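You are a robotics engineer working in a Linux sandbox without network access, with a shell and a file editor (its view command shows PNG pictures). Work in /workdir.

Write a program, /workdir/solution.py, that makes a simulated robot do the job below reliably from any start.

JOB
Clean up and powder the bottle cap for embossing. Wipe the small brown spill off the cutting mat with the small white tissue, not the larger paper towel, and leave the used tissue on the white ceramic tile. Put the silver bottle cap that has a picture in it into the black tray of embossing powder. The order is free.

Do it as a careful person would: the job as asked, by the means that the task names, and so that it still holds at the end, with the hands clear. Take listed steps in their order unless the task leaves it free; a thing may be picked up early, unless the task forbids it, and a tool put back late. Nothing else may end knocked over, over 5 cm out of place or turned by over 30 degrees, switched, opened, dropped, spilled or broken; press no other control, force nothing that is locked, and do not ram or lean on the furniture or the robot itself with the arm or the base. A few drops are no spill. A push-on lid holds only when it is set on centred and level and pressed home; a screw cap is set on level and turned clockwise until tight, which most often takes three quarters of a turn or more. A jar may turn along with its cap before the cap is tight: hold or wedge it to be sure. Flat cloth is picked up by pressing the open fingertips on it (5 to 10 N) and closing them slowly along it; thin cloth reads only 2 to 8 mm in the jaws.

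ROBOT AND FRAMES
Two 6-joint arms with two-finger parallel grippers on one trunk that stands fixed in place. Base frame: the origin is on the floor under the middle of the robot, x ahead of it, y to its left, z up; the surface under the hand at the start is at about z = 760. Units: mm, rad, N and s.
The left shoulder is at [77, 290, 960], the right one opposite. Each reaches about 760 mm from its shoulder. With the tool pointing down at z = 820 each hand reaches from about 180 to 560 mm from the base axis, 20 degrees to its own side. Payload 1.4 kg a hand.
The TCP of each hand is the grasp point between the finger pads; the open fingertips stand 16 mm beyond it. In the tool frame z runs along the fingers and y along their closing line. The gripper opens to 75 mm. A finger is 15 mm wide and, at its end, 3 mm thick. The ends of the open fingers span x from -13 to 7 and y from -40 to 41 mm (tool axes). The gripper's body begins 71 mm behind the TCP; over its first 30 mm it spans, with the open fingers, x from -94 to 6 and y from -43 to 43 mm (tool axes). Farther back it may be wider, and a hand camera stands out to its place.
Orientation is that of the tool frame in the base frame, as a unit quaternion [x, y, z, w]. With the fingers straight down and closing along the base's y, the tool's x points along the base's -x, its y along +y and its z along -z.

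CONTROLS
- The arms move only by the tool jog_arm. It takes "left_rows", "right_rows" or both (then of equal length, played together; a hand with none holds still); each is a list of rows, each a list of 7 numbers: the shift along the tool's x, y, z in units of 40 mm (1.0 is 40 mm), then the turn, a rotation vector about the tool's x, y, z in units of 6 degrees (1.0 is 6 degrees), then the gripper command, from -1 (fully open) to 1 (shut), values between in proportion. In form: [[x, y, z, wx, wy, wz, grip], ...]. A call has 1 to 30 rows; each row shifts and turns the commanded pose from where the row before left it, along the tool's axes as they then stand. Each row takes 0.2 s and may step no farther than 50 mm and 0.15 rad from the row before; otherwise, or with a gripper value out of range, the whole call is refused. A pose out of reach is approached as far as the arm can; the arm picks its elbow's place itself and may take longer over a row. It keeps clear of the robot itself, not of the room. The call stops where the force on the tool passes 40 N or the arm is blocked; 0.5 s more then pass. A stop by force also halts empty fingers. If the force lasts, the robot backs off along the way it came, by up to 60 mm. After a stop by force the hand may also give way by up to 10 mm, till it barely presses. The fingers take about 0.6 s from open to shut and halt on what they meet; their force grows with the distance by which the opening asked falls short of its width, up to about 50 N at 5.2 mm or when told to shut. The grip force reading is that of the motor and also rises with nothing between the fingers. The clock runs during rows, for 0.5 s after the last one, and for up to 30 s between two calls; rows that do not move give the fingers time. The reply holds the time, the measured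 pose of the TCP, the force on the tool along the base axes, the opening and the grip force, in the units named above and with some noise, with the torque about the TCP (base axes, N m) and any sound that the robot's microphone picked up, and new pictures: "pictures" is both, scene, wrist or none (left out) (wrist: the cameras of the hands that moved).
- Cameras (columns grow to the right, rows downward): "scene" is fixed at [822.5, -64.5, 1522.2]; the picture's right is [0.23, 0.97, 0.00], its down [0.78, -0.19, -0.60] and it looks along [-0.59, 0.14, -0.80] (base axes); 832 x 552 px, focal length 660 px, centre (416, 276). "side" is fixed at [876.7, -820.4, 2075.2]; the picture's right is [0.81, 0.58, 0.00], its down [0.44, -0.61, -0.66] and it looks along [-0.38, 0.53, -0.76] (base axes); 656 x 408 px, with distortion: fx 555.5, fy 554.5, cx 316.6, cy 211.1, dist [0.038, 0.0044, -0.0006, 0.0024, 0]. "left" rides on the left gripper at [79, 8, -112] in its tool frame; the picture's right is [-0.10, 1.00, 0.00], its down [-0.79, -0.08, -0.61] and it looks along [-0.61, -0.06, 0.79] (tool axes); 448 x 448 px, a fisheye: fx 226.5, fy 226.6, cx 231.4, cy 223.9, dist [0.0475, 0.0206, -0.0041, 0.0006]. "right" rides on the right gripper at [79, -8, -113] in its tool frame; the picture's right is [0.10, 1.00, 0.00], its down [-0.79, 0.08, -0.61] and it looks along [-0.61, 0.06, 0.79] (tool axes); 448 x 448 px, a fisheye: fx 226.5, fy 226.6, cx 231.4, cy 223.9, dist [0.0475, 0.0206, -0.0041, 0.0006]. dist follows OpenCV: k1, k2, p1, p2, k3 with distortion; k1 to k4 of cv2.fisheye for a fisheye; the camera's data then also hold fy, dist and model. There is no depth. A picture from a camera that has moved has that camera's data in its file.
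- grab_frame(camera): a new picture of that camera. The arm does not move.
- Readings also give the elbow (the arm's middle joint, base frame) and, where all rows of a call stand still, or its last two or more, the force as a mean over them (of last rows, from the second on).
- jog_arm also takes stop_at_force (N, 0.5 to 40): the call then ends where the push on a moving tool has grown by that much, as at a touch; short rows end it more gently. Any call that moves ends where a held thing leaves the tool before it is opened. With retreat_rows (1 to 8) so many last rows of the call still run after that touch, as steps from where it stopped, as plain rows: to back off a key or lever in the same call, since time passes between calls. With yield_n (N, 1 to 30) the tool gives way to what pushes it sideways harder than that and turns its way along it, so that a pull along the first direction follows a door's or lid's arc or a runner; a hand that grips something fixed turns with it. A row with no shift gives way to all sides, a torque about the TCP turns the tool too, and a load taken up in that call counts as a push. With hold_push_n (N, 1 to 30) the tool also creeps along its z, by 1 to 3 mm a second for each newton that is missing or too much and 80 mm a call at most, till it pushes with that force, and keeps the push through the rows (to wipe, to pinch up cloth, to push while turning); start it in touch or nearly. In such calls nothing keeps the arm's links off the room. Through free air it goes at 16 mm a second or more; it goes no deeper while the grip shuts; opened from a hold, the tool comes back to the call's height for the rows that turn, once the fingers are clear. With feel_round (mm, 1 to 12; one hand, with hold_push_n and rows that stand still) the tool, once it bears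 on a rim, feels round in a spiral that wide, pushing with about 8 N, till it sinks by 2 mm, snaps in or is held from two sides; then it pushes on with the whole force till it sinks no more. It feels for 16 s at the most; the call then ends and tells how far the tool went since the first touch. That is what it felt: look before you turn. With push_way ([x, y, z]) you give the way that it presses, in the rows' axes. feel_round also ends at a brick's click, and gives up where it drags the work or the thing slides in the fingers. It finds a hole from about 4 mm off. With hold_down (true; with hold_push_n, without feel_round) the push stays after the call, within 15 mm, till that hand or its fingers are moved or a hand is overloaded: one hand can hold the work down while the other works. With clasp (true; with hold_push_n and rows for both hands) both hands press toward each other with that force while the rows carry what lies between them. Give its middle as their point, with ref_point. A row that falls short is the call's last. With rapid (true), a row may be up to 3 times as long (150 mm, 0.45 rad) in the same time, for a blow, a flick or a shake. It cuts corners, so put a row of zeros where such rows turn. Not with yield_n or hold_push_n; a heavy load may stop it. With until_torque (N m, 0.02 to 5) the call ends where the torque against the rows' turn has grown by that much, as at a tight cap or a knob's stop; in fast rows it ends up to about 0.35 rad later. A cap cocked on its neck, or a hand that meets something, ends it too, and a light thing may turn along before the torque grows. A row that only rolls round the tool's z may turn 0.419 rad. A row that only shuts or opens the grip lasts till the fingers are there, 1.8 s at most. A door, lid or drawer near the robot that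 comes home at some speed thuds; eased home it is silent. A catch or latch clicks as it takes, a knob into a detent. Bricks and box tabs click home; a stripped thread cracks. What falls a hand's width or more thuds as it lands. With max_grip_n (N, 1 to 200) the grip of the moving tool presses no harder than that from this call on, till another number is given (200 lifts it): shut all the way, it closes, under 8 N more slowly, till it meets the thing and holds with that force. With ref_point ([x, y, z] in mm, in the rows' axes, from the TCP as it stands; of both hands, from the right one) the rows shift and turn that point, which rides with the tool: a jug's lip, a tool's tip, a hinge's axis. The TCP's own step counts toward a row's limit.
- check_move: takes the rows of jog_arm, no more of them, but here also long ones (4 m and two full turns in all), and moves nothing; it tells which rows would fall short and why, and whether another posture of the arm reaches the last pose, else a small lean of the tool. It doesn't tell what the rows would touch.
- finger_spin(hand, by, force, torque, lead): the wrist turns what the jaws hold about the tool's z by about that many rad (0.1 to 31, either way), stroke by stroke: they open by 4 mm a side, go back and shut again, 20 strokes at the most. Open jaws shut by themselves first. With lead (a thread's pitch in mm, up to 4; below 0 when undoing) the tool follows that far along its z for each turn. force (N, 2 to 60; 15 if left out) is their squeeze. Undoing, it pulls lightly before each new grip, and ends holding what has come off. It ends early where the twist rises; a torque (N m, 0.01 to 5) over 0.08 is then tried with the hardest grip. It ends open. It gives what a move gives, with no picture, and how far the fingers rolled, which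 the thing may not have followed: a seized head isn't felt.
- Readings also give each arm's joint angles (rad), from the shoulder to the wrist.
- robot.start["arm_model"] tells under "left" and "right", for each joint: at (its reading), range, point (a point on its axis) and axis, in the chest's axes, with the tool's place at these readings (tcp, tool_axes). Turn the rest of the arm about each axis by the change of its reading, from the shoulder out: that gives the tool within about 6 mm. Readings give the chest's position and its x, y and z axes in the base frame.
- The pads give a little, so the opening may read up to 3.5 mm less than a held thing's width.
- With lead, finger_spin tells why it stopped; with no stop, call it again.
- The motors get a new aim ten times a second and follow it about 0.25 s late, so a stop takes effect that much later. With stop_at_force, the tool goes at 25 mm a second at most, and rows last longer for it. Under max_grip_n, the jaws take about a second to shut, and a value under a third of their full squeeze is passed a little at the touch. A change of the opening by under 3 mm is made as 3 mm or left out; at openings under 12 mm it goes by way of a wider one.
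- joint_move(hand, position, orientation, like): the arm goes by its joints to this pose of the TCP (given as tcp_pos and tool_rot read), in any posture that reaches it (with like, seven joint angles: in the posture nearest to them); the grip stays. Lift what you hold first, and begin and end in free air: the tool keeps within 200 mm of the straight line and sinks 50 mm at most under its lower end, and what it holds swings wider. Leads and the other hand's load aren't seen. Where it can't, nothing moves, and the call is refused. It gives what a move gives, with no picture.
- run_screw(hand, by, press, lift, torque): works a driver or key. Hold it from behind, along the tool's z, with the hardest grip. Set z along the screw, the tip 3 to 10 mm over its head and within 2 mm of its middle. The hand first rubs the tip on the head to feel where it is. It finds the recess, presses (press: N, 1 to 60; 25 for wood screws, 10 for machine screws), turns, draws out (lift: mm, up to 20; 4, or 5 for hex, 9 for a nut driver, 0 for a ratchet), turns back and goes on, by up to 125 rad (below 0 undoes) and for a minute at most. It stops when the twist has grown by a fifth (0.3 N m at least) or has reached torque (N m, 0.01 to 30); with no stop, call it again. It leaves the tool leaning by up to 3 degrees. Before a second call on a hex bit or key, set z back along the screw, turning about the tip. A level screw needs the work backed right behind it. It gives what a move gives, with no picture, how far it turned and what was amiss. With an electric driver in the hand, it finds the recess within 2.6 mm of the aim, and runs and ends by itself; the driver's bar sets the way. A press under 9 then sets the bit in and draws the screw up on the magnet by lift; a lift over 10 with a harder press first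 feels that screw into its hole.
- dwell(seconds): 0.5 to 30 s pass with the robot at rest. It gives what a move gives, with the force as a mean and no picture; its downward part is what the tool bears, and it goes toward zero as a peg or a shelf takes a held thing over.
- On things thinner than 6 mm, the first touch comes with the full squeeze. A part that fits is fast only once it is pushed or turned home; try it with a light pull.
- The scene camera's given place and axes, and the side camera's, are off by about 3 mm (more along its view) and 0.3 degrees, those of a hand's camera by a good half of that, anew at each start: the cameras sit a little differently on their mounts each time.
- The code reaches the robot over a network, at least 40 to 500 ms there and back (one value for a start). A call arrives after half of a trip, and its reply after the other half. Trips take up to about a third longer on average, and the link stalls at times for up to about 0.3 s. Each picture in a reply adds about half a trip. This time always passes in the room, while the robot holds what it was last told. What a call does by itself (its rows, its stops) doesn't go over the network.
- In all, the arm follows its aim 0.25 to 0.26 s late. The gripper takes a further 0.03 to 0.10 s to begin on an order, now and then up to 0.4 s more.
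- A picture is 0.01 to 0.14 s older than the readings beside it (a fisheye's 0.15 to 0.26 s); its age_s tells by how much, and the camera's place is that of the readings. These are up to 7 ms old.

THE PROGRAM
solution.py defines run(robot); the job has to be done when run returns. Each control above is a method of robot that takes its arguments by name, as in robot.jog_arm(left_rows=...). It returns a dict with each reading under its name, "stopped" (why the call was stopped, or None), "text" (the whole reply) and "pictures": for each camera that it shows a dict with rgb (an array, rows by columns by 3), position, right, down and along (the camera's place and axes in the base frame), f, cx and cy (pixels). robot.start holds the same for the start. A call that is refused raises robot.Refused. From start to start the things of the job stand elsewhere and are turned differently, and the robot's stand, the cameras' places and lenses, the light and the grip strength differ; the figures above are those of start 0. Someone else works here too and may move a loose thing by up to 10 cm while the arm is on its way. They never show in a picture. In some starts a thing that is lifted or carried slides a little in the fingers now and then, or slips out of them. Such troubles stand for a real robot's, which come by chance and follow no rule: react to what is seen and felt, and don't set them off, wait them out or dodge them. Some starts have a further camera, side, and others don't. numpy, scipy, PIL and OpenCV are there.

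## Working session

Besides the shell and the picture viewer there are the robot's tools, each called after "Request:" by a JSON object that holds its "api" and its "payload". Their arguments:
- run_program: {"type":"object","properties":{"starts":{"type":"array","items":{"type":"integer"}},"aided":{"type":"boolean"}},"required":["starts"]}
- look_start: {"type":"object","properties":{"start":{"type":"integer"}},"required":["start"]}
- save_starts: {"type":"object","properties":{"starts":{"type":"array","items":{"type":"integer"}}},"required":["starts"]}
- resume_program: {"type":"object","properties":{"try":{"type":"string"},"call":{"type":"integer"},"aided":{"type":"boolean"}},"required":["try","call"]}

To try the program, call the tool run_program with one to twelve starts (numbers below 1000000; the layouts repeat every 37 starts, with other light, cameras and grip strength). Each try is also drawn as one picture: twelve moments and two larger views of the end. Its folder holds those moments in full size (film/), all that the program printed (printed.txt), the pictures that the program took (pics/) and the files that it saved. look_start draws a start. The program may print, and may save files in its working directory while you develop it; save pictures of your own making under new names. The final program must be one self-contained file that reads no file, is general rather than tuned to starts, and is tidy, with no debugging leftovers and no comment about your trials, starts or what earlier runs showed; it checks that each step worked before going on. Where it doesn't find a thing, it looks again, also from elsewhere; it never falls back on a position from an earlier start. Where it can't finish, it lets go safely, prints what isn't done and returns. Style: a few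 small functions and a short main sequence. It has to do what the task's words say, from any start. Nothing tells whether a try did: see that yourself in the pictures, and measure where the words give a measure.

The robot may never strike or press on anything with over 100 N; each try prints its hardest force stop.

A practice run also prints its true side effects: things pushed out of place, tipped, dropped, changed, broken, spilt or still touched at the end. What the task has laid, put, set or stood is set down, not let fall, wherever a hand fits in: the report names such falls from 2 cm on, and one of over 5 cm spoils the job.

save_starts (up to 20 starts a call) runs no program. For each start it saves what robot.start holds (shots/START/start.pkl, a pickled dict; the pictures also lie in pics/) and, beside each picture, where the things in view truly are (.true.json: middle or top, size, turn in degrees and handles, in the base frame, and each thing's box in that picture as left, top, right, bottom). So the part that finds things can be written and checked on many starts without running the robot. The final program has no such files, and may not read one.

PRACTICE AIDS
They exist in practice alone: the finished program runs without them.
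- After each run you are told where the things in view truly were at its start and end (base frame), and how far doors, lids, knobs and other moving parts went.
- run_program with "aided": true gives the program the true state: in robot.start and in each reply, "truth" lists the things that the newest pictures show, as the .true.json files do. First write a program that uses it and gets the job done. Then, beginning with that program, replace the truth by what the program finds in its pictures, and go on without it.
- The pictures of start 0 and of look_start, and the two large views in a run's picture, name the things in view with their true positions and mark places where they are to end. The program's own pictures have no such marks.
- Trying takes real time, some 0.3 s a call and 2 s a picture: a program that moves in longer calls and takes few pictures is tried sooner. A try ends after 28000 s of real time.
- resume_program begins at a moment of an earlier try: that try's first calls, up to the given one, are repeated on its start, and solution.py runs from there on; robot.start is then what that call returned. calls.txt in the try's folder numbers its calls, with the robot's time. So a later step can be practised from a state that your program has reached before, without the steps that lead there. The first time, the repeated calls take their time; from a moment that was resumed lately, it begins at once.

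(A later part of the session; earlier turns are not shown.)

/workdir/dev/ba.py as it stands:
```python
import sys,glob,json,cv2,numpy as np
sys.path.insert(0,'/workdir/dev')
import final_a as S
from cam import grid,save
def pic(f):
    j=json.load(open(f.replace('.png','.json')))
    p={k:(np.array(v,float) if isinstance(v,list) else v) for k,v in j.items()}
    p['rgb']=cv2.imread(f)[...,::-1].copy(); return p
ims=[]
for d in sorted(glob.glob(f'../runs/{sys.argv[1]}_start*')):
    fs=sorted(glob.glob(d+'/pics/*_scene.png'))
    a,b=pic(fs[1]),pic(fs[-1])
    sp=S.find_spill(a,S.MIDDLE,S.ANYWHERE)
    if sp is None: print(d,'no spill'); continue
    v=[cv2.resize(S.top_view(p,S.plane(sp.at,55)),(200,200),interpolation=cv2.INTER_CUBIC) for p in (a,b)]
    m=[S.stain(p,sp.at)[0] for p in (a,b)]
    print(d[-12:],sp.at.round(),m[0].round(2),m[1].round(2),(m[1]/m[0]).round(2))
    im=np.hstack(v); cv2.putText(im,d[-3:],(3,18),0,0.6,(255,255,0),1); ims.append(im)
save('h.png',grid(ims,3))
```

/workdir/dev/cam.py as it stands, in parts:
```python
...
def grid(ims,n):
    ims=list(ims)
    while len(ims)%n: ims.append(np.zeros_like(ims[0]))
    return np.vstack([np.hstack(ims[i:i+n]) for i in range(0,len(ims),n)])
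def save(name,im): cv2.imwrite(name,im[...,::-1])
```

View /workdir/dev/h.png

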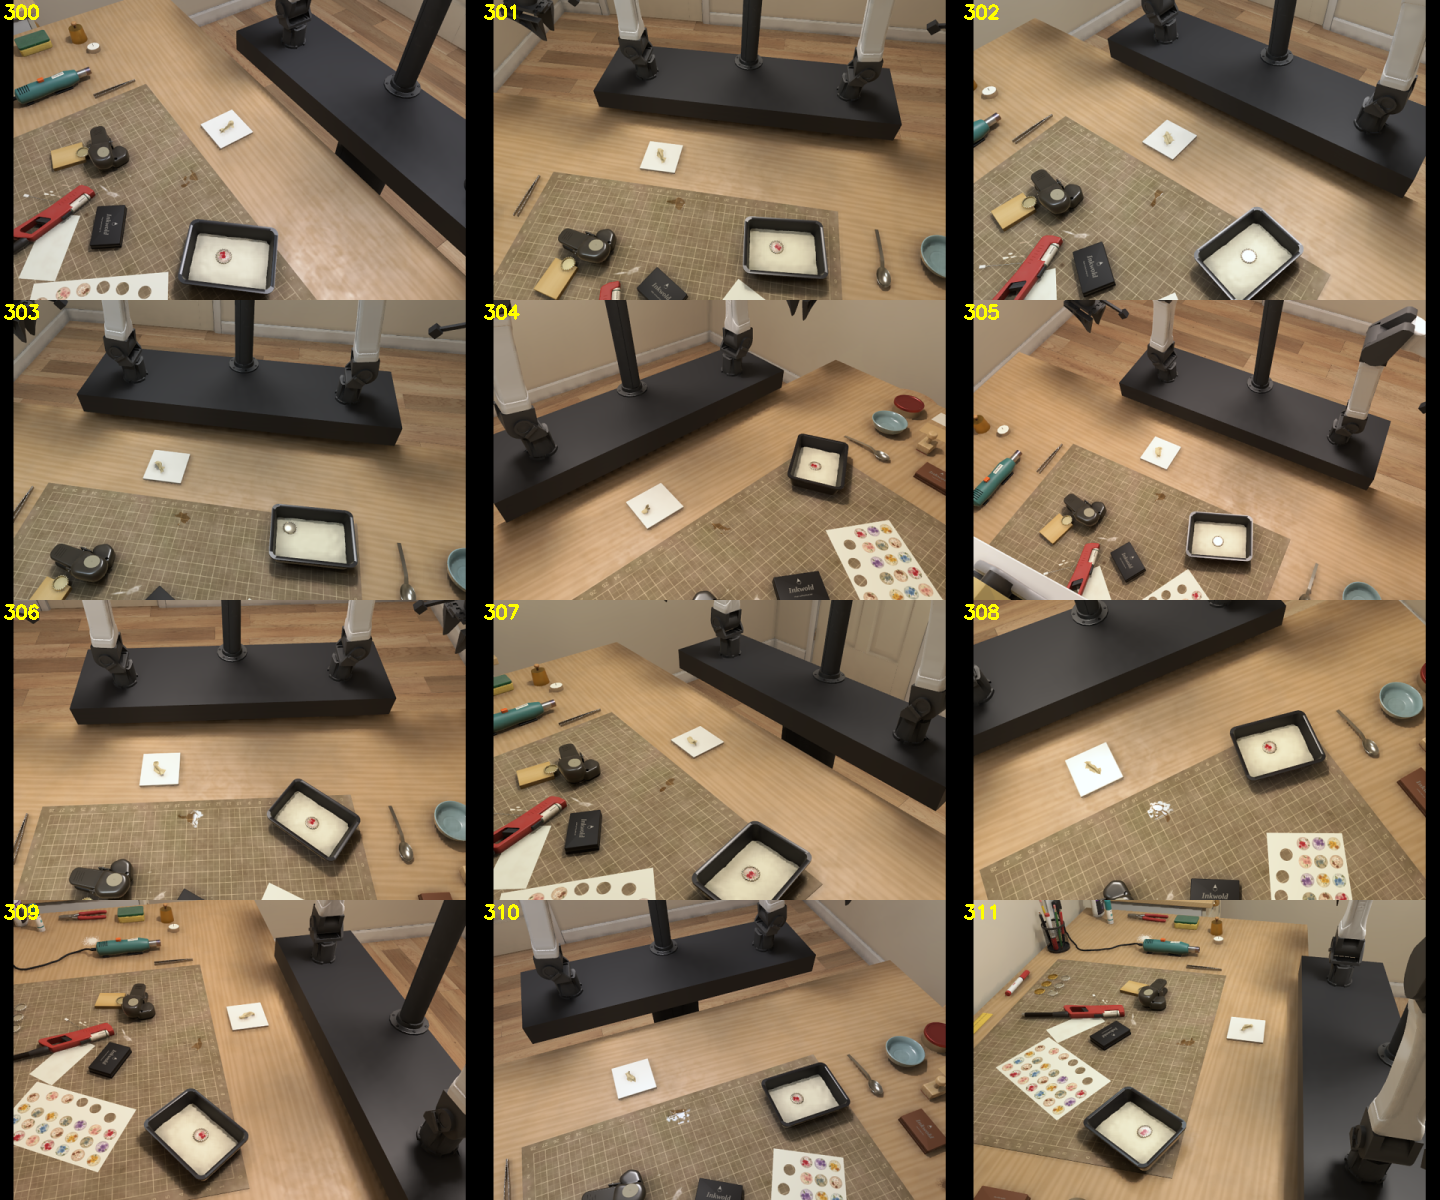

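View /workdir/dev/h2.png

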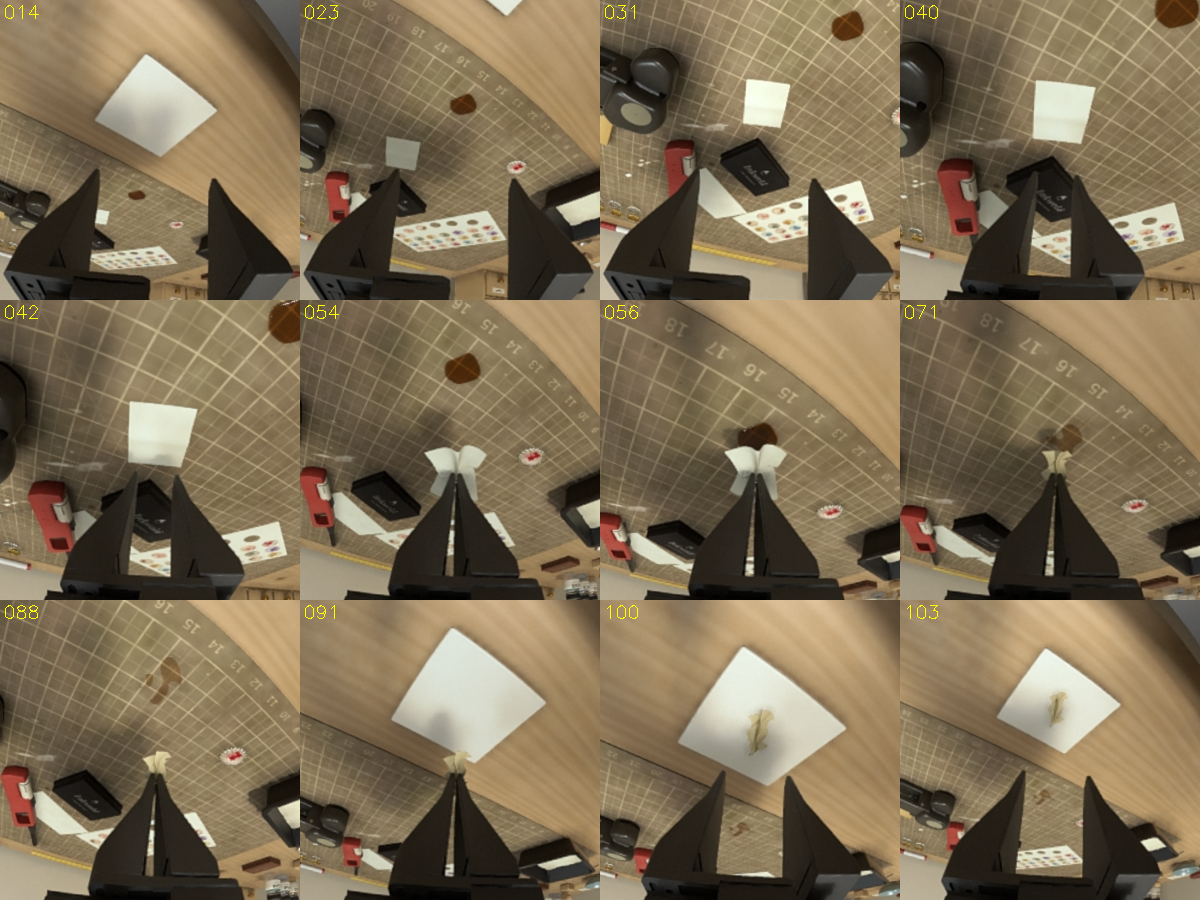

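```bash
cd /workdir/dev; cat > lastcap.py <<'E'
import sys,glob,cv2,numpy as np
from cam import grid,save
ims=[]
for d in sorted(glob.glob(f'../runs/{sys.argv[1]}_start*')):
    f=sorted(glob.glob(d+'/pics/*_left.png')+glob.glob(d+'/pics/*_right.png'))[-1]
    im=cv2.resize(cv2.imread(f)[30:210,134:334,::-1],(300,270),interpolation=cv2.INTER_CUBIC); cv2.putText(im,d.split('start')[1],(3,18),0,0.6,(255,255,0),2); ims.append(im)
save('h.png',grid(ims,4))
E
python3 lastcap.py 074
```

```text
(no output)
```

View /workdir/dev/h.png

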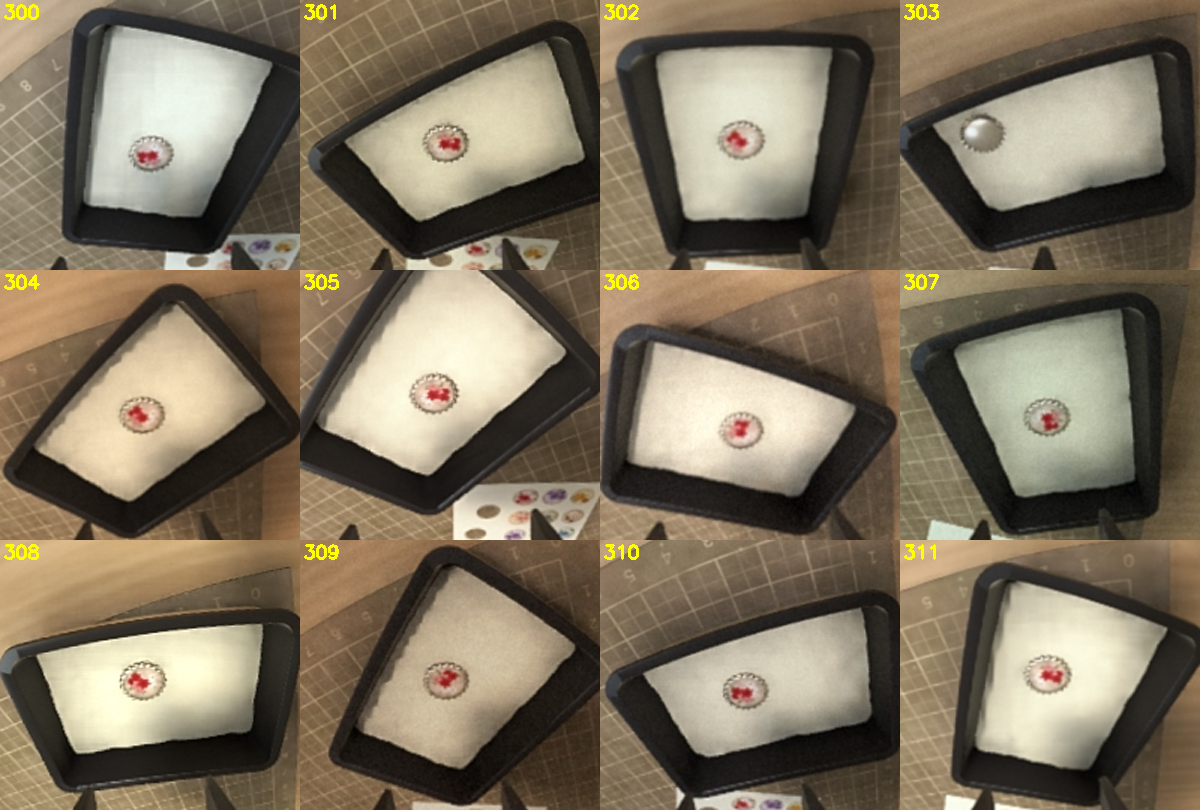

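Request:
{"api": "run_program", "payload": {"starts": [312,313,314,315,316,317,318,319,320,321,322,323]}}

```text
start 312: the program ran to its end; ended at 333 s after 180 calls; force stops 0; side effects: none; picture: runs/075_start312/film.png
truly, at the start (base frame, mm): small tissue middle [615.0, -139.0, 763.0], its own corners [[579.0, -129.0, 762.0], [596.0, -171.0, 762.0], [651.0, -149.0, 762.0], [635.0, -107.0, 762.0]], 100% lying open; ceramic tile top [350.0, -200.0, 767.0], turned -93.0 degrees; picture bottle cap middle [620.0, -13.0, 764.0], turned -37.0 degrees; powder tray middle [543.0, 204.0, 783.0], turned 41.0 degrees; ceramic tile middle [350.0, -200.0, 763.0], turned -90.0 degrees; circle punch middle [633.0, -293.0, 787.0], turned 78.0 degrees; punch lever middle [638.0, -322.0, 797.0], turned to -0.0 degrees (shut 0.0, open 14.0)
truly, at the end (base frame, mm): small tissue middle [351.0, -205.0, 769.0], its own corners [[330.0, -199.0, 767.0], [347.0, -225.0, 770.0], [365.0, -200.0, 769.0], [359.0, -190.0, 767.0]], 35% lying open; ceramic tile top [350.0, -200.0, 767.0], turned -93.0 degrees; picture bottle cap middle [538.0, 193.0, 774.0], turned 4.0 degrees; powder tray middle [543.0, 204.0, 783.0], turned 41.0 degrees
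truly, parts that move: punch lever turns from 0 (shut) to 14 (open) degrees: -0 at the start, -0 to -0 on the way, -0 at the end; tweezers leaf turns from 0 (shut) to 5 (open) degrees: -0 at the start, -0 to -0 on the way, -0 at the end; lighter safety switch slides from 0 (shut) to 5 (open) mm: 0 at the start, 0 to 0 on the way, 0 at the end; lighter trigger slides from 0 (shut) to 8 (open) mm: -0 at the start, -0 to -0 on the way, -0 at the end
Trying again: the cap is not in the fingers

start 313: the program ran to its end; ended at 244 s after 131 calls; force stops 0; side effects: none; picture: runs/075_start313/film.png
truly, at the start (base frame, mm): small tissue middle [565.0, -89.0, 763.0], its own corners [[529.0, -79.0, 762.0], [546.0, -121.0, 762.0], [601.0, -99.0, 762.0], [585.0, -57.0, 762.0]], 100% lying open; ceramic tile top [300.0, -150.0, 767.0], turned -93.0 degrees; picture bottle cap middle [542.0, -31.0, 764.0], turned -77.0 degrees; powder tray middle [486.0, 194.0, 783.0], turned 74.0 degrees; ceramic tile middle [300.0, -150.0, 763.0], turned -90.0 degrees; punch lever middle [588.0, -272.0, 797.0], turned to -0.0 degrees (shut 0.0, open 14.0); circle punch middle [583.0, -243.0, 787.0], turned 78.0 degrees; tweezers middle [478.0, -458.0, 764.0], turned 0.0 degrees; blank bottle cap middle [637.0, -272.0, 776.0], turned -90.0 degrees; tweezers leaf middle [480.0, -464.0, 764.0], turned to -0.0 degrees (shut 0.0, open 5.0); ink pad lid middle [662.0, -48.0, 775.0], turned 59.0 degrees; embossing ink pad middle [662.0, -48.0, 768.0], turned 59.0 degrees
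truly, at the end (base frame, mm): small tissue middle [302.0, -152.0, 769.0], its own corners [[282.0, -152.0, 767.0], [303.0, -165.0, 767.0], [324.0, -141.0, 771.0], [303.0, -136.0, 767.0]], 33% lying open; ceramic tile top [300.0, -150.0, 767.0], turned -93.0 degrees; picture bottle cap middle [473.0, 191.0, 774.0], turned -58.0 degrees; powder tray middle [486.0, 194.0, 783.0], turned 74.0 degrees
truly, parts that move: punch lever turns from 0 (shut) to 14 (open) degrees: -0 at the start, -0 to -0 on the way, -0 at the end; tweezers leaf turns from 0 (shut) to 5 (open) degrees: -0 at the start, -0 to -0 on the way, -0 at the end; heat tool switch slides from 0 (shut) to 12 (open) mm: 0 at the start, 0 to 0 on the way, 0 at the end; lighter safety switch slides from 0 (shut) to 5 (open) mm: 0 at the start, 0 to 0 on the way, 0 at the end; lighter trigger slides from 0 (shut) to 8 (open) mm: -0 at the start, -0 to -0 on the way, -0 at the end

start 314: the program ran to its end; ended at 243 s after 134 calls; force stops 0; side effects: none; picture: runs/075_start314/film.png
truly, at the start (base frame, mm): small tissue middle [565.0, -39.0, 763.0], its own corners [[529.0, -29.0, 762.0], [546.0, -71.0, 762.0], [601.0, -49.0, 762.0], [585.0, -7.0, 762.0]], 100% lying open; ceramic tile top [300.0, -100.0, 767.0], turned -93.0 degrees; picture bottle cap middle [570.0, 95.0, 764.0], turned -66.0 degrees; powder tray middle [515.0, 244.0, 783.0], turned -99.0 degrees; ceramic tile middle [300.0, -100.0, 763.0], turned -90.0 degrees; circle punch middle [583.0, -193.0, 787.0], turned 78.0 degrees; punch lever middle [589.0, -222.0, 797.0], turned to -0.0 degrees (shut 0.0, open 14.0); teaspoon middle [502.0, 470.0, 768.0], turned 0.0 degrees
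truly, at the end (base frame, mm): small tissue middle [298.0, -97.0, 769.0], its own corners [[277.0, -100.0, 767.0], [301.0, -112.0, 767.0], [307.0, -93.0, 768.0], [301.0, -85.0, 769.0]], 27% lying open; ceramic tile top [300.0, -100.0, 767.0], turned -93.0 degrees; picture bottle cap middle [507.0, 235.0, 774.0], turned -55.0 degrees; powder tray middle [515.0, 244.0, 783.0], turned -99.0 degrees
truly, parts that move: punch lever turns from 0 (shut) to 14 (open) degrees: -0 at the start, -0 to -0 on the way, -0 at the end; tweezers leaf turns from 0 (shut) to 5 (open) degrees: -0 at the start, -0 to -0 on the way, -0 at the end; heat tool switch slides from 0 (shut) to 12 (open) mm: 0 at the start, 0 to 0 on the way, 0 at the end; lighter trigger slides from 0 (shut) to 8 (open) mm: -0 at the start, -0 to -0 on the way, -0 at the end; lighter safety switch slides from 0 (shut) to 5 (open) mm: 0 at the start, 0 to 0 on the way, 0 at the end

start 315: the program ran to its end; ended at 258 s after 139 calls; force stops 0; side effects: none; picture: runs/075_start315/film.png
truly, at the start (base frame, mm): small tissue middle [565.0, -139.0, 763.0], its own corners [[529.0, -129.0, 762.0], [546.0, -171.0, 762.0], [601.0, -149.0, 762.0], [585.0, -107.0, 762.0]], 100% lying open; ceramic tile top [300.0, -200.0, 767.0], turned -93.0 degrees; picture bottle cap middle [537.0, -95.0, 764.0], turned 27.0 degrees; powder tray middle [471.0, 67.0, 783.0], turned 96.0 degrees; ceramic tile middle [300.0, -200.0, 763.0], turned -90.0 degrees; circle punch middle [583.0, -293.0, 787.0], turned 78.0 degrees; punch lever middle [588.0, -322.0, 797.0], turned to -0.0 degrees (shut 0.0, open 14.0); ink pad lid middle [662.0, -98.0, 775.0], turned 59.0 degrees; blank bottle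 cap middle [637.0, -322.0, 776.0], turned -90.0 degrees; embossing ink pad middle [662.0, -98.0, 768.0], turned 59.0 degrees; tweezers middle [478.0, -508.0, 764.0], turned 0.0 degrees
truly, at the end (base frame, mm): small tissue middle [301.0, -203.0, 770.0], its own corners [[282.0, -201.0, 767.0], [295.0, -213.0, 767.0], [324.0, -201.0, 779.0], [292.0, -191.0, 767.0]], 43% lying open; ceramic tile top [300.0, -200.0, 767.0], turned -93.0 degrees; picture bottle cap middle [475.0, 63.0, 774.0], turned 44.0 degrees; powder tray middle [471.0, 67.0, 783.0], turned 96.0 degrees
truly, parts that move: punch lever turns from 0 (shut) to 14 (open) degrees: -0 at the start, -0 to -0 on the way, -0 at the end; tweezers leaf turns from 0 (shut) to 5 (open) degrees: -0 at the start, -0 to -0 on the way, -0 at the end; heat tool switch slides from 0 (shut) to 12 (open) mm: 0 at the start, 0 to 0 on the way, 0 at the end; lighter safety switch slides from 0 (shut) to 5 (open) mm: 0 at the start, 0 to 0 on the way, 0 at the end; lighter trigger slides from 0 (shut) to 8 (open) mm: -0 at the start, -0 to -0 on the way, -0 at the end

start 316: the program ran to its end; ended at 293 s after 134 calls; force stops 0; side effects: none; picture: runs/075_start316/film.png
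truly, at the start (base frame, mm): small tissue middle [615.0, -89.0, 763.0], its own corners [[579.0, -79.0, 762.0], [596.0, -121.0, 762.0], [651.0, -99.0, 762.0], [635.0, -57.0, 762.0]], 100% lying open; ceramic tile top [350.0, -150.0, 767.0], turned -93.0 degrees; picture bottle cap middle [588.0, 39.0, 764.0], turned 96.0 degrees; powder tray middle [529.0, 246.0, 783.0], turned 50.0 degrees; ceramic tile middle [350.0, -150.0, 763.0], turned -90.0 degrees; punch lever middle [638.0, -272.0, 797.0], turned to -0.0 degrees (shut 0.0, open 14.0); circle punch middle [633.0, -243.0, 787.0], turned 78.0 degrees; tweezers middle [528.0, -458.0, 764.0], turned 0.0 degrees
truly, at the end (base frame, mm): small tissue middle [345.0, -145.0, 769.0], its own corners [[319.0, -137.0, 767.0], [340.0, -162.0, 768.0], [364.0, -151.0, 767.0], [351.0, -130.0, 767.0]], 38% lying open; ceramic tile top [350.0, -150.0, 767.0], turned -93.0 degrees; picture bottle cap middle [526.0, 246.0, 774.0], turned 115.0 degrees; powder tray middle [529.0, 246.0, 783.0], turned 50.0 degrees
truly, parts that move: punch lever turns from 0 (shut) to 14 (open) degrees: -0 at the start, -0 to -0 on the way, -0 at the end; tweezers leaf turns from 0 (shut) to 5 (open) degrees: -0 at the start, -0 to -0 on the way, -0 at the end; heat tool switch slides from 0 (shut) to 12 (open) mm: 0 at the start, 0 to 0 on the way, 0 at the end; lighter safety switch slides from 0 (shut) to 5 (open) mm: 0 at the start, 0 to 0 on the way, 0 at the end; lighter trigger slides from 0 (shut) to 8 (open) mm: -0 at the start, -0 to -0 on the way, -0 at the end

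start 317: the program ran to its end; ended at 286 s after 144 calls; force stops 0; side effects: none; picture: runs/075_start317/film.png
truly, at the start (base frame, mm): small tissue middle [565.0, -89.0, 763.0], its own corners [[529.0, -79.0, 762.0], [546.0, -121.0, 762.0], [601.0, -99.0, 762.0], [585.0, -57.0, 762.0]], 100% lying open; ceramic tile top [300.0, -150.0, 767.0], turned -93.0 degrees; picture bottle cap middle [569.0, 36.0, 764.0], turned -94.0 degrees; powder tray middle [498.0, 207.0, 783.0], turned -25.0 degrees; ceramic tile middle [300.0, -150.0, 763.0], turned -90.0 degrees; circle punch middle [583.0, -243.0, 787.0], turned 78.0 degrees; punch lever middle [588.0, -272.0, 797.0], turned to -0.0 degrees (shut 0.0, open 14.0); blank bottle cap middle [637.0, -272.0, 776.0], turned -90.0 degrees; teaspoon middle [502.0, 420.0, 768.0], turned 0.0 degrees; ink pad lid middle [662.0, -48.0, 775.0], turned 59.0 degrees; embossing ink pad middle [662.0, -48.0, 768.0], turned 59.0 degrees; tweezers middle [478.0, -458.0, 764.0], turned 0.0 degrees; tweezers leaf middle [480.0, -464.0, 764.0], turned to -0.0 degrees (shut 0.0, open 5.0)
truly, at the end (base frame, mm): small tissue middle [309.0, -159.0, 770.0], its own corners [[292.0, -161.0, 767.0], [303.0, -176.0, 767.0], [324.0, -162.0, 767.0], [309.0, -146.0, 768.0]], 34% lying open; ceramic tile top [300.0, -150.0, 767.0], turned -93.0 degrees; picture bottle cap middle [490.0, 202.0, 774.0], turned -81.0 degrees; powder tray middle [498.0, 207.0, 783.0], turned -25.0 degrees
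truly, parts that move: punch lever turns from 0 (shut) to 14 (open) degrees: -0 at the start, -0 to -0 on the way, -0 at the end; tweezers leaf turns from 0 (shut) to 5 (open) degrees: -0 at the start, -0 to -0 on the way, -0 at the end; heat tool switch slides from 0 (shut) to 12 (open) mm: 0 at the start, 0 to 0 on the way, 0 at the end; lighter safety switch slides from 0 (shut) to 5 (open) mm: 0 at the start, 0 to 0 on the way, 0 at the end; lighter trigger slides from 0 (shut) to 8 (open) mm: -0 at the start, -0 to -0 on the way, -0 at the end

start 318: the program ran to its end; ended at 258 s after 146 calls; force stops 0; side effects: none; picture: runs/075_start318/film.png
truly, at the start (base frame, mm): small tissue middle [565.0, -139.0, 763.0], its own corners [[529.0, -129.0, 762.0], [546.0, -171.0, 762.0], [601.0, -149.0, 762.0], [585.0, -107.0, 762.0]], 100% lying open; ceramic tile top [300.0, -200.0, 767.0], turned -93.0 degrees; picture bottle cap middle [544.0, -73.0, 764.0], turned -123.0 degrees; powder tray middle [510.0, 82.0, 783.0], turned -90.0 degrees; ceramic tile middle [300.0, -200.0, 763.0], turned -90.0 degrees; punch lever middle [588.0, -322.0, 797.0], turned to -0.0 degrees (shut 0.0, open 14.0); circle punch middle [583.0, -293.0, 787.0], turned 78.0 degrees; tweezers middle [478.0, -508.0, 764.0], turned 0.0 degrees; blank bottle cap middle [637.0, -322.0, 776.0], turned -90.0 degrees; tweezers leaf middle [480.0, -514.0, 764.0], turned to -0.0 degrees (shut 0.0, open 5.0); ink pad lid middle [662.0, -98.0, 775.0], turned 59.0 degrees; embossing ink pad middle [662.0, -98.0, 768.0], turned 59.0 degrees; wooden block middle [670.0, -336.0, 768.0], turned -12.0 degrees
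truly, at the end (base frame, mm): small tissue middle [300.0, -195.0, 769.0], its own corners [[280.0, -189.0, 767.0], [294.0, -211.0, 767.0], [323.0, -193.0, 767.0], [305.0, -182.0, 767.0]], 33% lying open; ceramic tile top [300.0, -200.0, 767.0], turned -93.0 degrees; picture bottle cap middle [532.0, 83.0, 774.0], turned -92.0 degrees; powder tray middle [510.0, 82.0, 783.0], turned -90.0 degrees
truly, parts that move: punch lever turns from 0 (shut) to 14 (open) degrees: -0 at the start, -0 to -0 on the way, -0 at the end; tweezers leaf turns from 0 (shut) to 5 (open) degrees: -0 at the start, -0 to -0 on the way, -0 at the end; heat tool switch slides from 0 (shut) to 12 (open) mm: 0 at the start, 0 to 0 on the way, 0 at the end; lighter safety switch slides from 0 (shut) to 5 (open) mm: 0 at the start, 0 to 0 on the way, 0 at the end; lighter trigger slides from 0 (shut) to 8 (open) mm: -0 at the start, -0 to -0 on the way, -0 at the end

start 319: the program ran to its end; ended at 240 s after 133 calls; force stops 0; side effects: none; picture: runs/075_start319/film.png
truly, at the start (base frame, mm): small tissue middle [565.0, -89.0, 763.0], its own corners [[529.0, -79.0, 762.0], [546.0, -121.0, 762.0], [601.0, -99.0, 762.0], [585.0, -57.0, 762.0]], 100% lying open; ceramic tile top [300.0, -150.0, 767.0], turned -93.0 degrees; picture bottle cap middle [576.0, -32.0, 764.0], turned 29.0 degrees; powder tray middle [493.0, 211.0, 783.0], turned -47.0 degrees; ceramic tile middle [300.0, -150.0, 763.0], turned -90.0 degrees; punch lever middle [588.0, -272.0, 797.0], turned to -0.0 degrees (shut 0.0, open 14.0); circle punch middle [583.0, -243.0, 787.0], turned 78.0 degrees; tweezers middle [478.0, -458.0, 764.0], turned 0.0 degrees; tweezers leaf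 middle [480.0, -464.0, 764.0], turned to -0.0 degrees (shut 0.0, open 5.0); blank bottle cap middle [637.0, -272.0, 776.0], turned -90.0 degrees; teaspoon middle [502.0, 420.0, 768.0], turned 0.0 degrees; ink pad lid middle [662.0, -48.0, 775.0], turned 59.0 degrees; embossing ink pad middle [662.0, -48.0, 768.0], turned 59.0 degrees
truly, at the end (base frame, mm): small tissue middle [300.0, -147.0, 769.0], its own corners [[279.0, -144.0, 767.0], [295.0, -161.0, 767.0], [314.0, -143.0, 767.0], [306.0, -131.0, 767.0]], 29% lying open; ceramic tile top [300.0, -150.0, 767.0], turned -93.0 degrees; picture bottle cap middle [478.0, 200.0, 774.0], turned 63.0 degrees; powder tray middle [493.0, 211.0, 783.0], turned -47.0 degrees
truly, parts that move: punch lever turns from 0 (shut) to 14 (open) degrees: -0 at the start, -0 to -0 on the way, -0 at the end; tweezers leaf turns from 0 (shut) to 5 (open) degrees: -0 at the start, -0 to -0 on the way, -0 at the end; heat tool switch slides from 0 (shut) to 12 (open) mm: 0 at the start, 0 to 0 on the way, 0 at the end; lighter safety switch slides from 0 (shut) to 5 (open) mm: 0 at the start, 0 to 0 on the way, 0 at the end; lighter trigger slides from 0 (shut) to 8 (open) mm: -0 at the start, -0 to -0 on the way, -0 at the end

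start 320: the program ran to its end; ended at 299 s after 135 calls; force stops 0; side effects: none; picture: runs/075_start320/film.png
truly, at the start (base frame, mm): small tissue middle [565.0, -89.0, 763.0], its own corners [[529.0, -79.0, 762.0], [546.0, -121.0, 762.0], [601.0, -99.0, 762.0], [585.0, -57.0, 762.0]], 100% lying open; ceramic tile top [300.0, -150.0, 767.0], turned -93.0 degrees; picture bottle cap middle [465.0, 45.0, 764.0], turned -114.0 degrees; powder tray middle [482.0, 238.0, 783.0], turned 96.0 degrees; ceramic tile middle [300.0, -150.0, 763.0], turned -90.0 degrees; circle punch middle [583.0, -243.0, 787.0], turned 78.0 degrees; punch lever middle [588.0, -272.0, 797.0], turned to -0.0 degrees (shut 0.0, open 14.0); blank bottle cap middle [637.0, -272.0, 776.0], turned -90.0 degrees; ink pad lid middle [662.0, -48.0, 775.0], turned 59.0 degrees; embossing ink pad middle [662.0, -48.0, 768.0], turned 59.0 degrees; tweezers middle [478.0, -458.0, 764.0], turned 0.0 degrees; tweezers leaf middle [480.0, -464.0, 764.0], turned to -0.0 degrees (shut 0.0, open 5.0)
truly, at the end (base frame, mm): small tissue middle [306.0, -148.0, 768.0], its own corners [[285.0, -155.0, 767.0], [302.0, -166.0, 769.0], [322.0, -132.0, 767.0], [307.0, -131.0, 768.0]], 28% lying open; ceramic tile top [300.0, -150.0, 767.0], turned -93.0 degrees; picture bottle cap middle [479.0, 225.0, 774.0], turned -90.0 degrees; powder tray middle [482.0, 238.0, 783.0], turned 96.0 degrees
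truly, parts that move: punch lever turns from 0 (shut) to 14 (open) degrees: -0 at the start, -0 to -0 on the way, -0 at the end; tweezers leaf turns from 0 (shut) to 5 (open) degrees: -0 at the start, -0 to -0 on the way, -0 at the end; heat tool switch slides from 0 (shut) to 12 (open) mm: 0 at the start, 0 to 0 on the way, 0 at the end; lighter safety switch slides from 0 (shut) to 5 (open) mm: 0 at the start, 0 to 0 on the way, 0 at the end; lighter trigger slides from 0 (shut) to 8 (open) mm: -0 at the start, -0 to -0 on the way, -0 at the end

start 321: the program ran to its end; ended at 382 s after 205 calls; force stops 0; side effects: none; picture: runs/075_start321/film.png
truly, at the start (base frame, mm): small tissue middle [615.0, -39.0, 763.0], its own corners [[579.0, -29.0, 762.0], [596.0, -71.0, 762.0], [651.0, -49.0, 762.0], [635.0, -7.0, 762.0]], 100% lying open; ceramic tile top [350.0, -100.0, 767.0], turned -93.0 degrees; picture bottle cap middle [583.0, 15.0, 764.0], turned -45.0 degrees; powder tray middle [542.0, 156.0, 783.0], turned 137.0 degrees; ceramic tile middle [350.0, -100.0, 763.0], turned -90.0 degrees; punch lever middle [638.0, -222.0, 797.0], turned to -0.0 degrees (shut 0.0, open 14.0); tweezers middle [528.0, -408.0, 764.0], turned 0.0 degrees; circle punch middle [633.0, -193.0, 787.0], turned 78.0 degrees; tweezers leaf middle [530.0, -414.0, 764.0], turned to -0.0 degrees (shut 0.0, open 5.0)
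truly, at the end (base frame, mm): small tissue middle [356.0, -94.0, 769.0], its own corners [[341.0, -81.0, 767.0], [349.0, -103.0, 767.0], [369.0, -100.0, 772.0], [375.0, -101.0, 774.0]], 23% lying open; ceramic tile top [351.0, -100.0, 767.0], turned -93.0 degrees; picture bottle cap middle [531.0, 151.0, 774.0], turned -58.0 degrees; powder tray middle [542.0, 156.0, 783.0], turned 137.0 degrees
truly, parts that move: punch lever turns from 0 (shut) to 14 (open) degrees: -0 at the start, -0 to -0 on the way, -0 at the end; tweezers leaf turns from 0 (shut) to 5 (open) degrees: -0 at the start, -0 to -0 on the way, -0 at the end; heat tool switch slides from 0 (shut) to 12 (open) mm: 0 at the start, 0 to 0 on the way, 0 at the end; lighter safety switch slides from 0 (shut) to 5 (open) mm: 0 at the start, 0 to 0 on the way, 0 at the end; lighter trigger slides from 0 (shut) to 8 (open) mm: -0 at the start, -0 to -0 on the way, -0 at the end

start 322: the program ran to its end; ended at 378 s after 204 calls; force stops 0; side effects: none; picture: runs/075_start322/film.png
truly, at the start (base frame, mm): small tissue middle [615.0, -139.0, 763.0], its own corners [[579.0, -129.0, 762.0], [596.0, -171.0, 762.0], [651.0, -149.0, 762.0], [635.0, -107.0, 762.0]], 100% lying open; ceramic tile top [350.0, -200.0, 767.0], turned -93.0 degrees; picture bottle cap middle [604.0, -70.0, 764.0], turned 116.0 degrees; powder tray middle [552.0, 197.0, 783.0], turned 96.0 degrees; ceramic tile middle [350.0, -200.0, 763.0], turned -90.0 degrees; circle punch middle [633.0, -293.0, 787.0], turned 78.0 degrees; punch lever middle [638.0, -322.0, 797.0], turned to -0.0 degrees (shut 0.0, open 14.0)
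truly, at the end (base frame, mm): small tissue middle [353.0, -207.0, 769.0], its own corners [[335.0, -211.0, 767.0], [353.0, -221.0, 768.0], [370.0, -200.0, 767.0], [355.0, -193.0, 767.0]], 25% lying open; ceramic tile top [350.0, -200.0, 767.0], turned -93.0 degrees; picture bottle cap middle [544.0, 189.0, 774.0], turned 92.0 degrees; powder tray middle [550.0, 200.0, 783.0], turned 94.0 degrees
truly, parts that move: punch lever turns from 0 (shut) to 14 (open) degrees: -0 at the start, -0 to -0 on the way, -0 at the end; tweezers leaf turns from 0 (shut) to 5 (open) degrees: -0 at the start, -0 to -0 on the way, -0 at the end; lighter safety switch slides from 0 (shut) to 5 (open) mm: 0 at the start, 0 to 0 on the way, 0 at the end; lighter trigger slides from 0 (shut) to 8 (open) mm: -0 at the start, -0 to -0 on the way, -0 at the end
Trying again: the fingers have missed the cap
Trying again: the cap is not in the fingers

start 323: the program ran to its end; ended at 352 s after 178 calls; force stops 0; side effects: none; picture: runs/075_start323/film.png
truly, at the start (base frame, mm): small tissue middle [615.0, -89.0, 763.0], its own corners [[579.0, -79.0, 762.0], [596.0, -121.0, 762.0], [651.0, -99.0, 762.0], [635.0, -57.0, 762.0]], 100% lying open; ceramic tile top [350.0, -150.0, 767.0], turned -93.0 degrees; picture bottle cap middle [626.0, -45.0, 764.0], turned 173.0 degrees; powder tray middle [524.0, 200.0, 783.0], turned 175.0 degrees; ceramic tile middle [350.0, -150.0, 763.0], turned -90.0 degrees; circle punch middle [633.0, -243.0, 787.0], turned 78.0 degrees; punch lever middle [638.0, -272.0, 797.0], turned to -0.0 degrees (shut 0.0, open 14.0)
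truly, at the end (base frame, mm): small tissue middle [345.0, -150.0, 769.0], its own corners [[328.0, -152.0, 771.0], [335.0, -161.0, 767.0], [365.0, -146.0, 767.0], [346.0, -136.0, 767.0]], 23% lying open; ceramic tile top [350.0, -150.0, 767.0], turned -93.0 degrees; picture bottle cap middle [516.0, 196.0, 774.0], turned -144.0 degrees; powder tray middle [524.0, 200.0, 783.0], turned 175.0 degrees
truly, parts that move: punch lever turns from 0 (shut) to 14 (open) degrees: -0 at the start, -0 to -0 on the way, -0 at the end; tweezers leaf turns from 0 (shut) to 5 (open) degrees: -0 at the start, -0 to -0 on the way, -0 at the end; heat tool switch slides from 0 (shut) to 12 (open) mm: 0 at the start, 0 to 0 on the way, 0 at the end; lighter safety switch slides from 0 (shut) to 5 (open) mm: 0 at the start, 0 to 0 on the way, 0 at the end; lighter trigger slides from 0 (shut) to 8 (open) mm: -0 at the start, -0 to -0 on the way, -0 at the end
```

```bash
cd /workdir/dev; python3 ends.py 075; cp h.png h2.png; python3 ba.py 075; cp h.png h3.png; python3 lastcap.py 075
```

```text
075_start312 [ 502. -116.  762.] [583.55   1.14] [68.76  0.33] [0.12 0.29]
075_start313 [444. -79. 762.] [426.18   1.23] [122.28   0.38] [0.29 0.31]
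075_start314 [452. -24. 762.] [570.95   1.14] [108.86   0.32] [0.19 0.28]
075_start315 [ 453. -126.  762.] [524.26   1.3 ] [183.94   0.35] [0.35 0.27]
075_start316 [499. -73. 762.] [573.43   1.15] [111.72   0.3 ] [0.19 0.26]
075_start317 [447. -66. 762.] [600.86   1.19] [202.68   0.37] [0.34 0.31]
075_start318 [ 451. -119.  762.] [515.09   1.03] [197.93   0.32] [0.38 0.31]
075_start319 [456. -66. 762.] [755.78   1.37] [168.15   0.35] [0.22 0.26]
075_start320 [454. -66. 762.] [817.79   1.5 ] [134.63   0.33] [0.16 0.22]
075_start321 [497. -24. 762.] [679.47   1.42] [103.89   0.33] [0.15 0.23]
075_start322 [ 504. -121.  762.] [733.85   1.39] [91.94  0.39] [0.13 0.28]
075_start323 [499. -74. 762.] [602.89   1.16] [143.42   0.41] [0.24 0.35]
```

View /workdir/dev/h2.png

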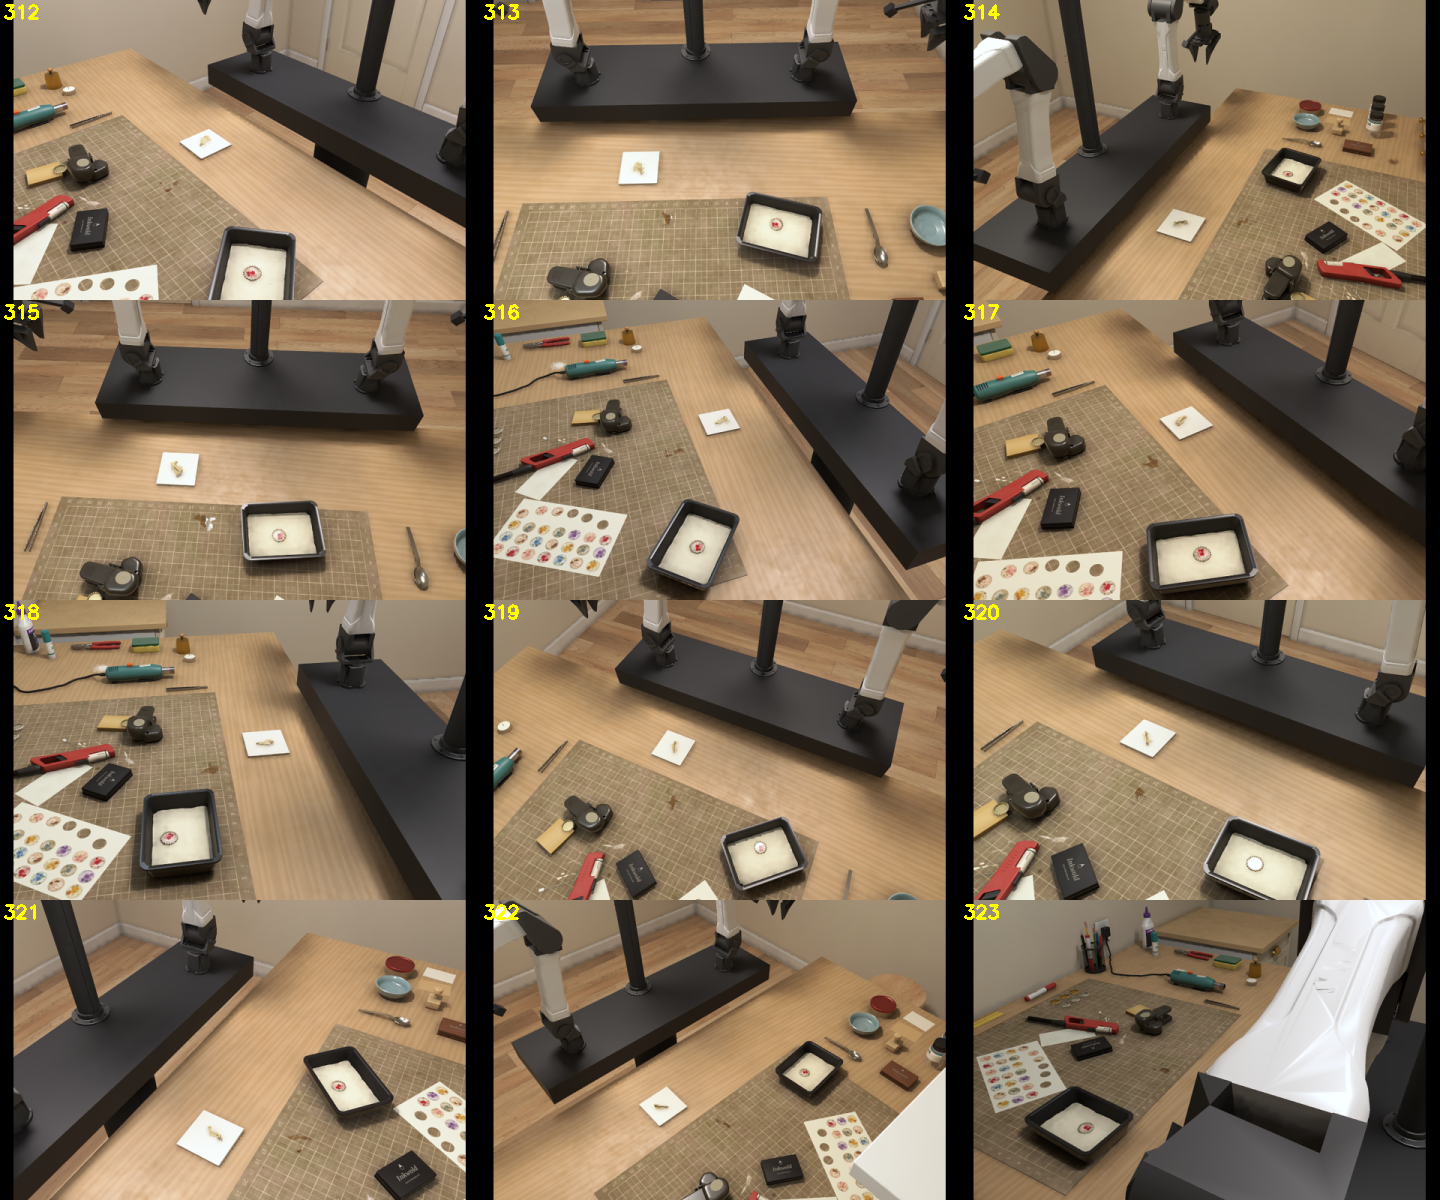

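View /workdir/dev/h3.png

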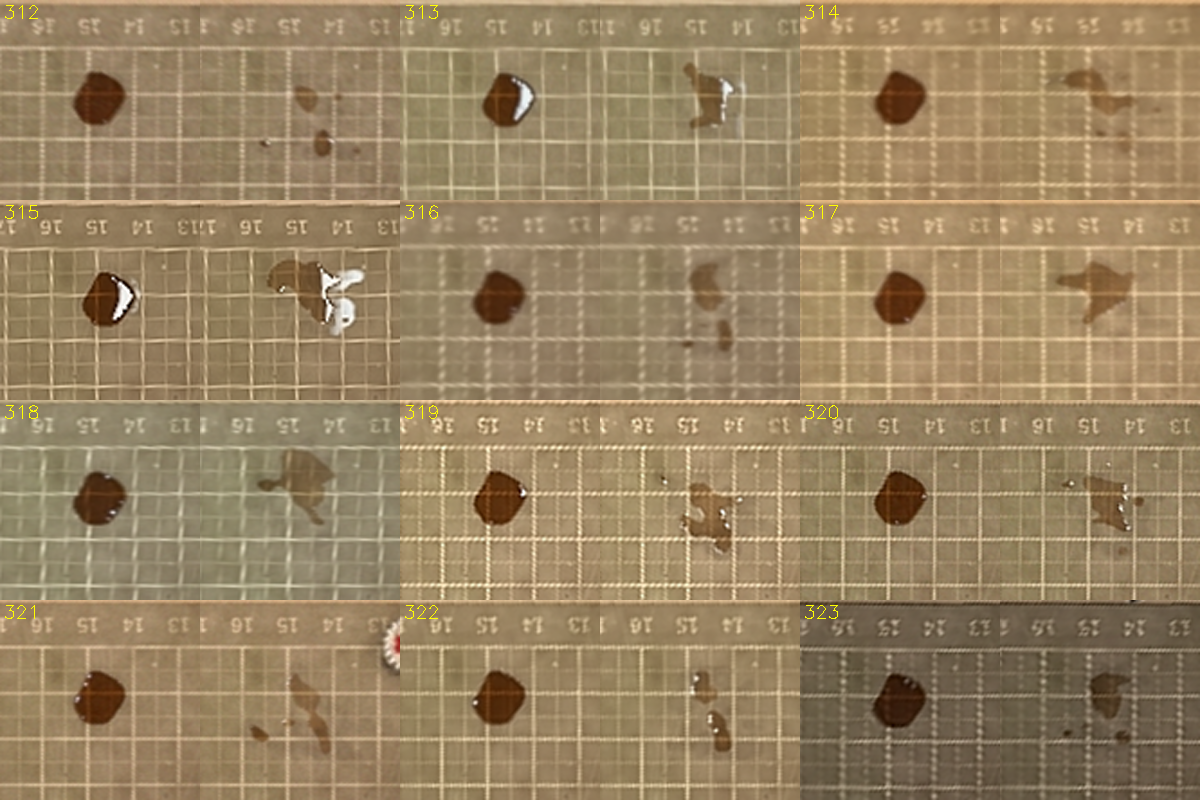

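```bash
cd /workdir/dev; cat lib.py | head -40; cat devwrap.py | cut -c1-220; grep -n "clean_up" ../runs/073_start215/log.txt | sed -n 1,200p | grep -E "rub|measure|pick|straddle" | cut -c1-150
```

```text
exec(''.join(open('/workdir/dev/'+f).read() for f in ('vis.py','p_head.py','p_det.py')))
import pickle, glob
from cam import grid, save, truth, load
np.set_printoptions(precision=2,suppress=True,linewidth=200)
def logs(run,s): return pickle.load(open(f'/workdir/runs/{run}_start{s}/log.pkl','rb'))
def P(l): return l[4]['pictures'][l[1]]


# ---- development logging (not part of the final program)
import pickle, traceback
np.set_printoptions(precision=1, suppress=True, linewidth=200)
LOG = []; TXT = open('log.txt', 'w')
def log(*a): print(*a, file=TXT, flush=True)
def angles(R):
    a = Rotation.from_matrix(R @ np.diag([-1, 1, -1.])).as_euler('ZXY', degrees=True); return np.array([a[0], -a[2], a[1]])
import sys
def _who():
    f = sys._getframe(2); n = []
    while f and f.f_code.co_name not in ('run',) and len(n) < 2:
        if f.f_code.co_name not in ('go', '_m', '_g', '<genexpr>', '<lambda>', '_s'): n.append(f.f_code.co_name[:9])
        f = f.f_back
    return '/'.join(n[::-1])
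_jog, _look, _go = Hand.jog, Hand.look, Hand.go
def _g(s, point, *a, **k):
    s._goal = point
    try: return _go(s, point, *a, **k)
    finally: s._goal = None
def _m(s, *a, **k):
    try: return _jog(s, *a, **k)
    finally: _ml(s)
def _ml(s):
    g = getattr(s, '_goal', None)
    log(f"    {s.name[0]} {_who():19s} t={s.reading['time']:.0f} at", s.tip, angles(s.frame), 'off', '-' if g is None else s.tip - g, 'F', s.read('wrist_force'), 'gap', s.read('finger_gap'), s.read('gripper_force'), s.re
def _l(s, *a, **k):
    pic = _look(s, *a, **k)
    LOG.append((_who(), s.name, s.tip, s.frame, {'pictures': {s.name: pic}, 'tip': s.tip_in_tool, s.name + '_tcp_pos': s.read('tcp_pos')}))
    log(f"#{len(LOG):<3d}{s.name[0]} {_who():19s} look at", s.tip, angles(s.frame), 'match %.2f %.2f err' % getattr(s, "match", (-1, -1)), s.shift_error, Rotation.from_matrix(s.turn_error).as_rotvec(degrees=True), *(['ti
    return pic
Hand.jog, Hand.look, Hand.go = _m, _l, _g
_fit = Hand.fit
def _f(s, *a):
    r = _fit(s, *a); s.match = (r[0], 0); return r
Hand.fit = _f
_print = print
def print(*a, **k):
    if not k: log('TROUBLE', *a)
    _print(*a, **k)
def _spy(name, show):
    f = globals()[name]
    def _s(*a, **k):
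        r = f(*a, **k); show(r, *a); return r
    globals()[name] = _s
_spy('locate', lambda r, h, t: log('found', t.name, r.at))
_spy('plan_grip', lambda r, h, t, g: log('PLAN', r[0].name, r[1], t.at))
_spy('straddle', lambda r, h, t, w: (log('target', t.name, t.at, 'lead %.1f' % ((t.at - h.tip) @ np.cross(h.frame[:, 1], UP)), 'lean %.0f' % angles(h.frame)[1], 'offset', h.grip_offset),))
_spy('stain', lambda r, *a: log('RES', len(LOG), '%d %.2f' % tuple(r[0])))
_spy('tissue_offset', lambda r, *a: log('cream', r if r is None else r[:2]))
_spy('bears_cap', lambda r, *a: log('red', r))
_spy('find_tray', lambda r, p, n, reach: log('tray', r and r.at - n))
_spy('overview', lambda r, h, c='scene': LOG.append(('chart', c, None, None, {'pictures': {c: r}})))
_run = run
def run(robot):
    try: _run(robot)
    except Exception: log(traceback.format_exc()); raise
    finally: pickle.dump(LOG, open('log.pkl', 'wb'))
38:    r clean_up/pick       t=78 at [ 615.8 -145.9  764.4] [15.3 29.5  0.3] off - F [2.4 0.3 4.9] gap 1.3 52.5 
39:    r clean_up/pick       t=80 at [ 602.8 -150.2  765.9] [15.2 26.   0.1] off - F [-5.2 -1.9 -1. ] gap 1.3 53.5 
```

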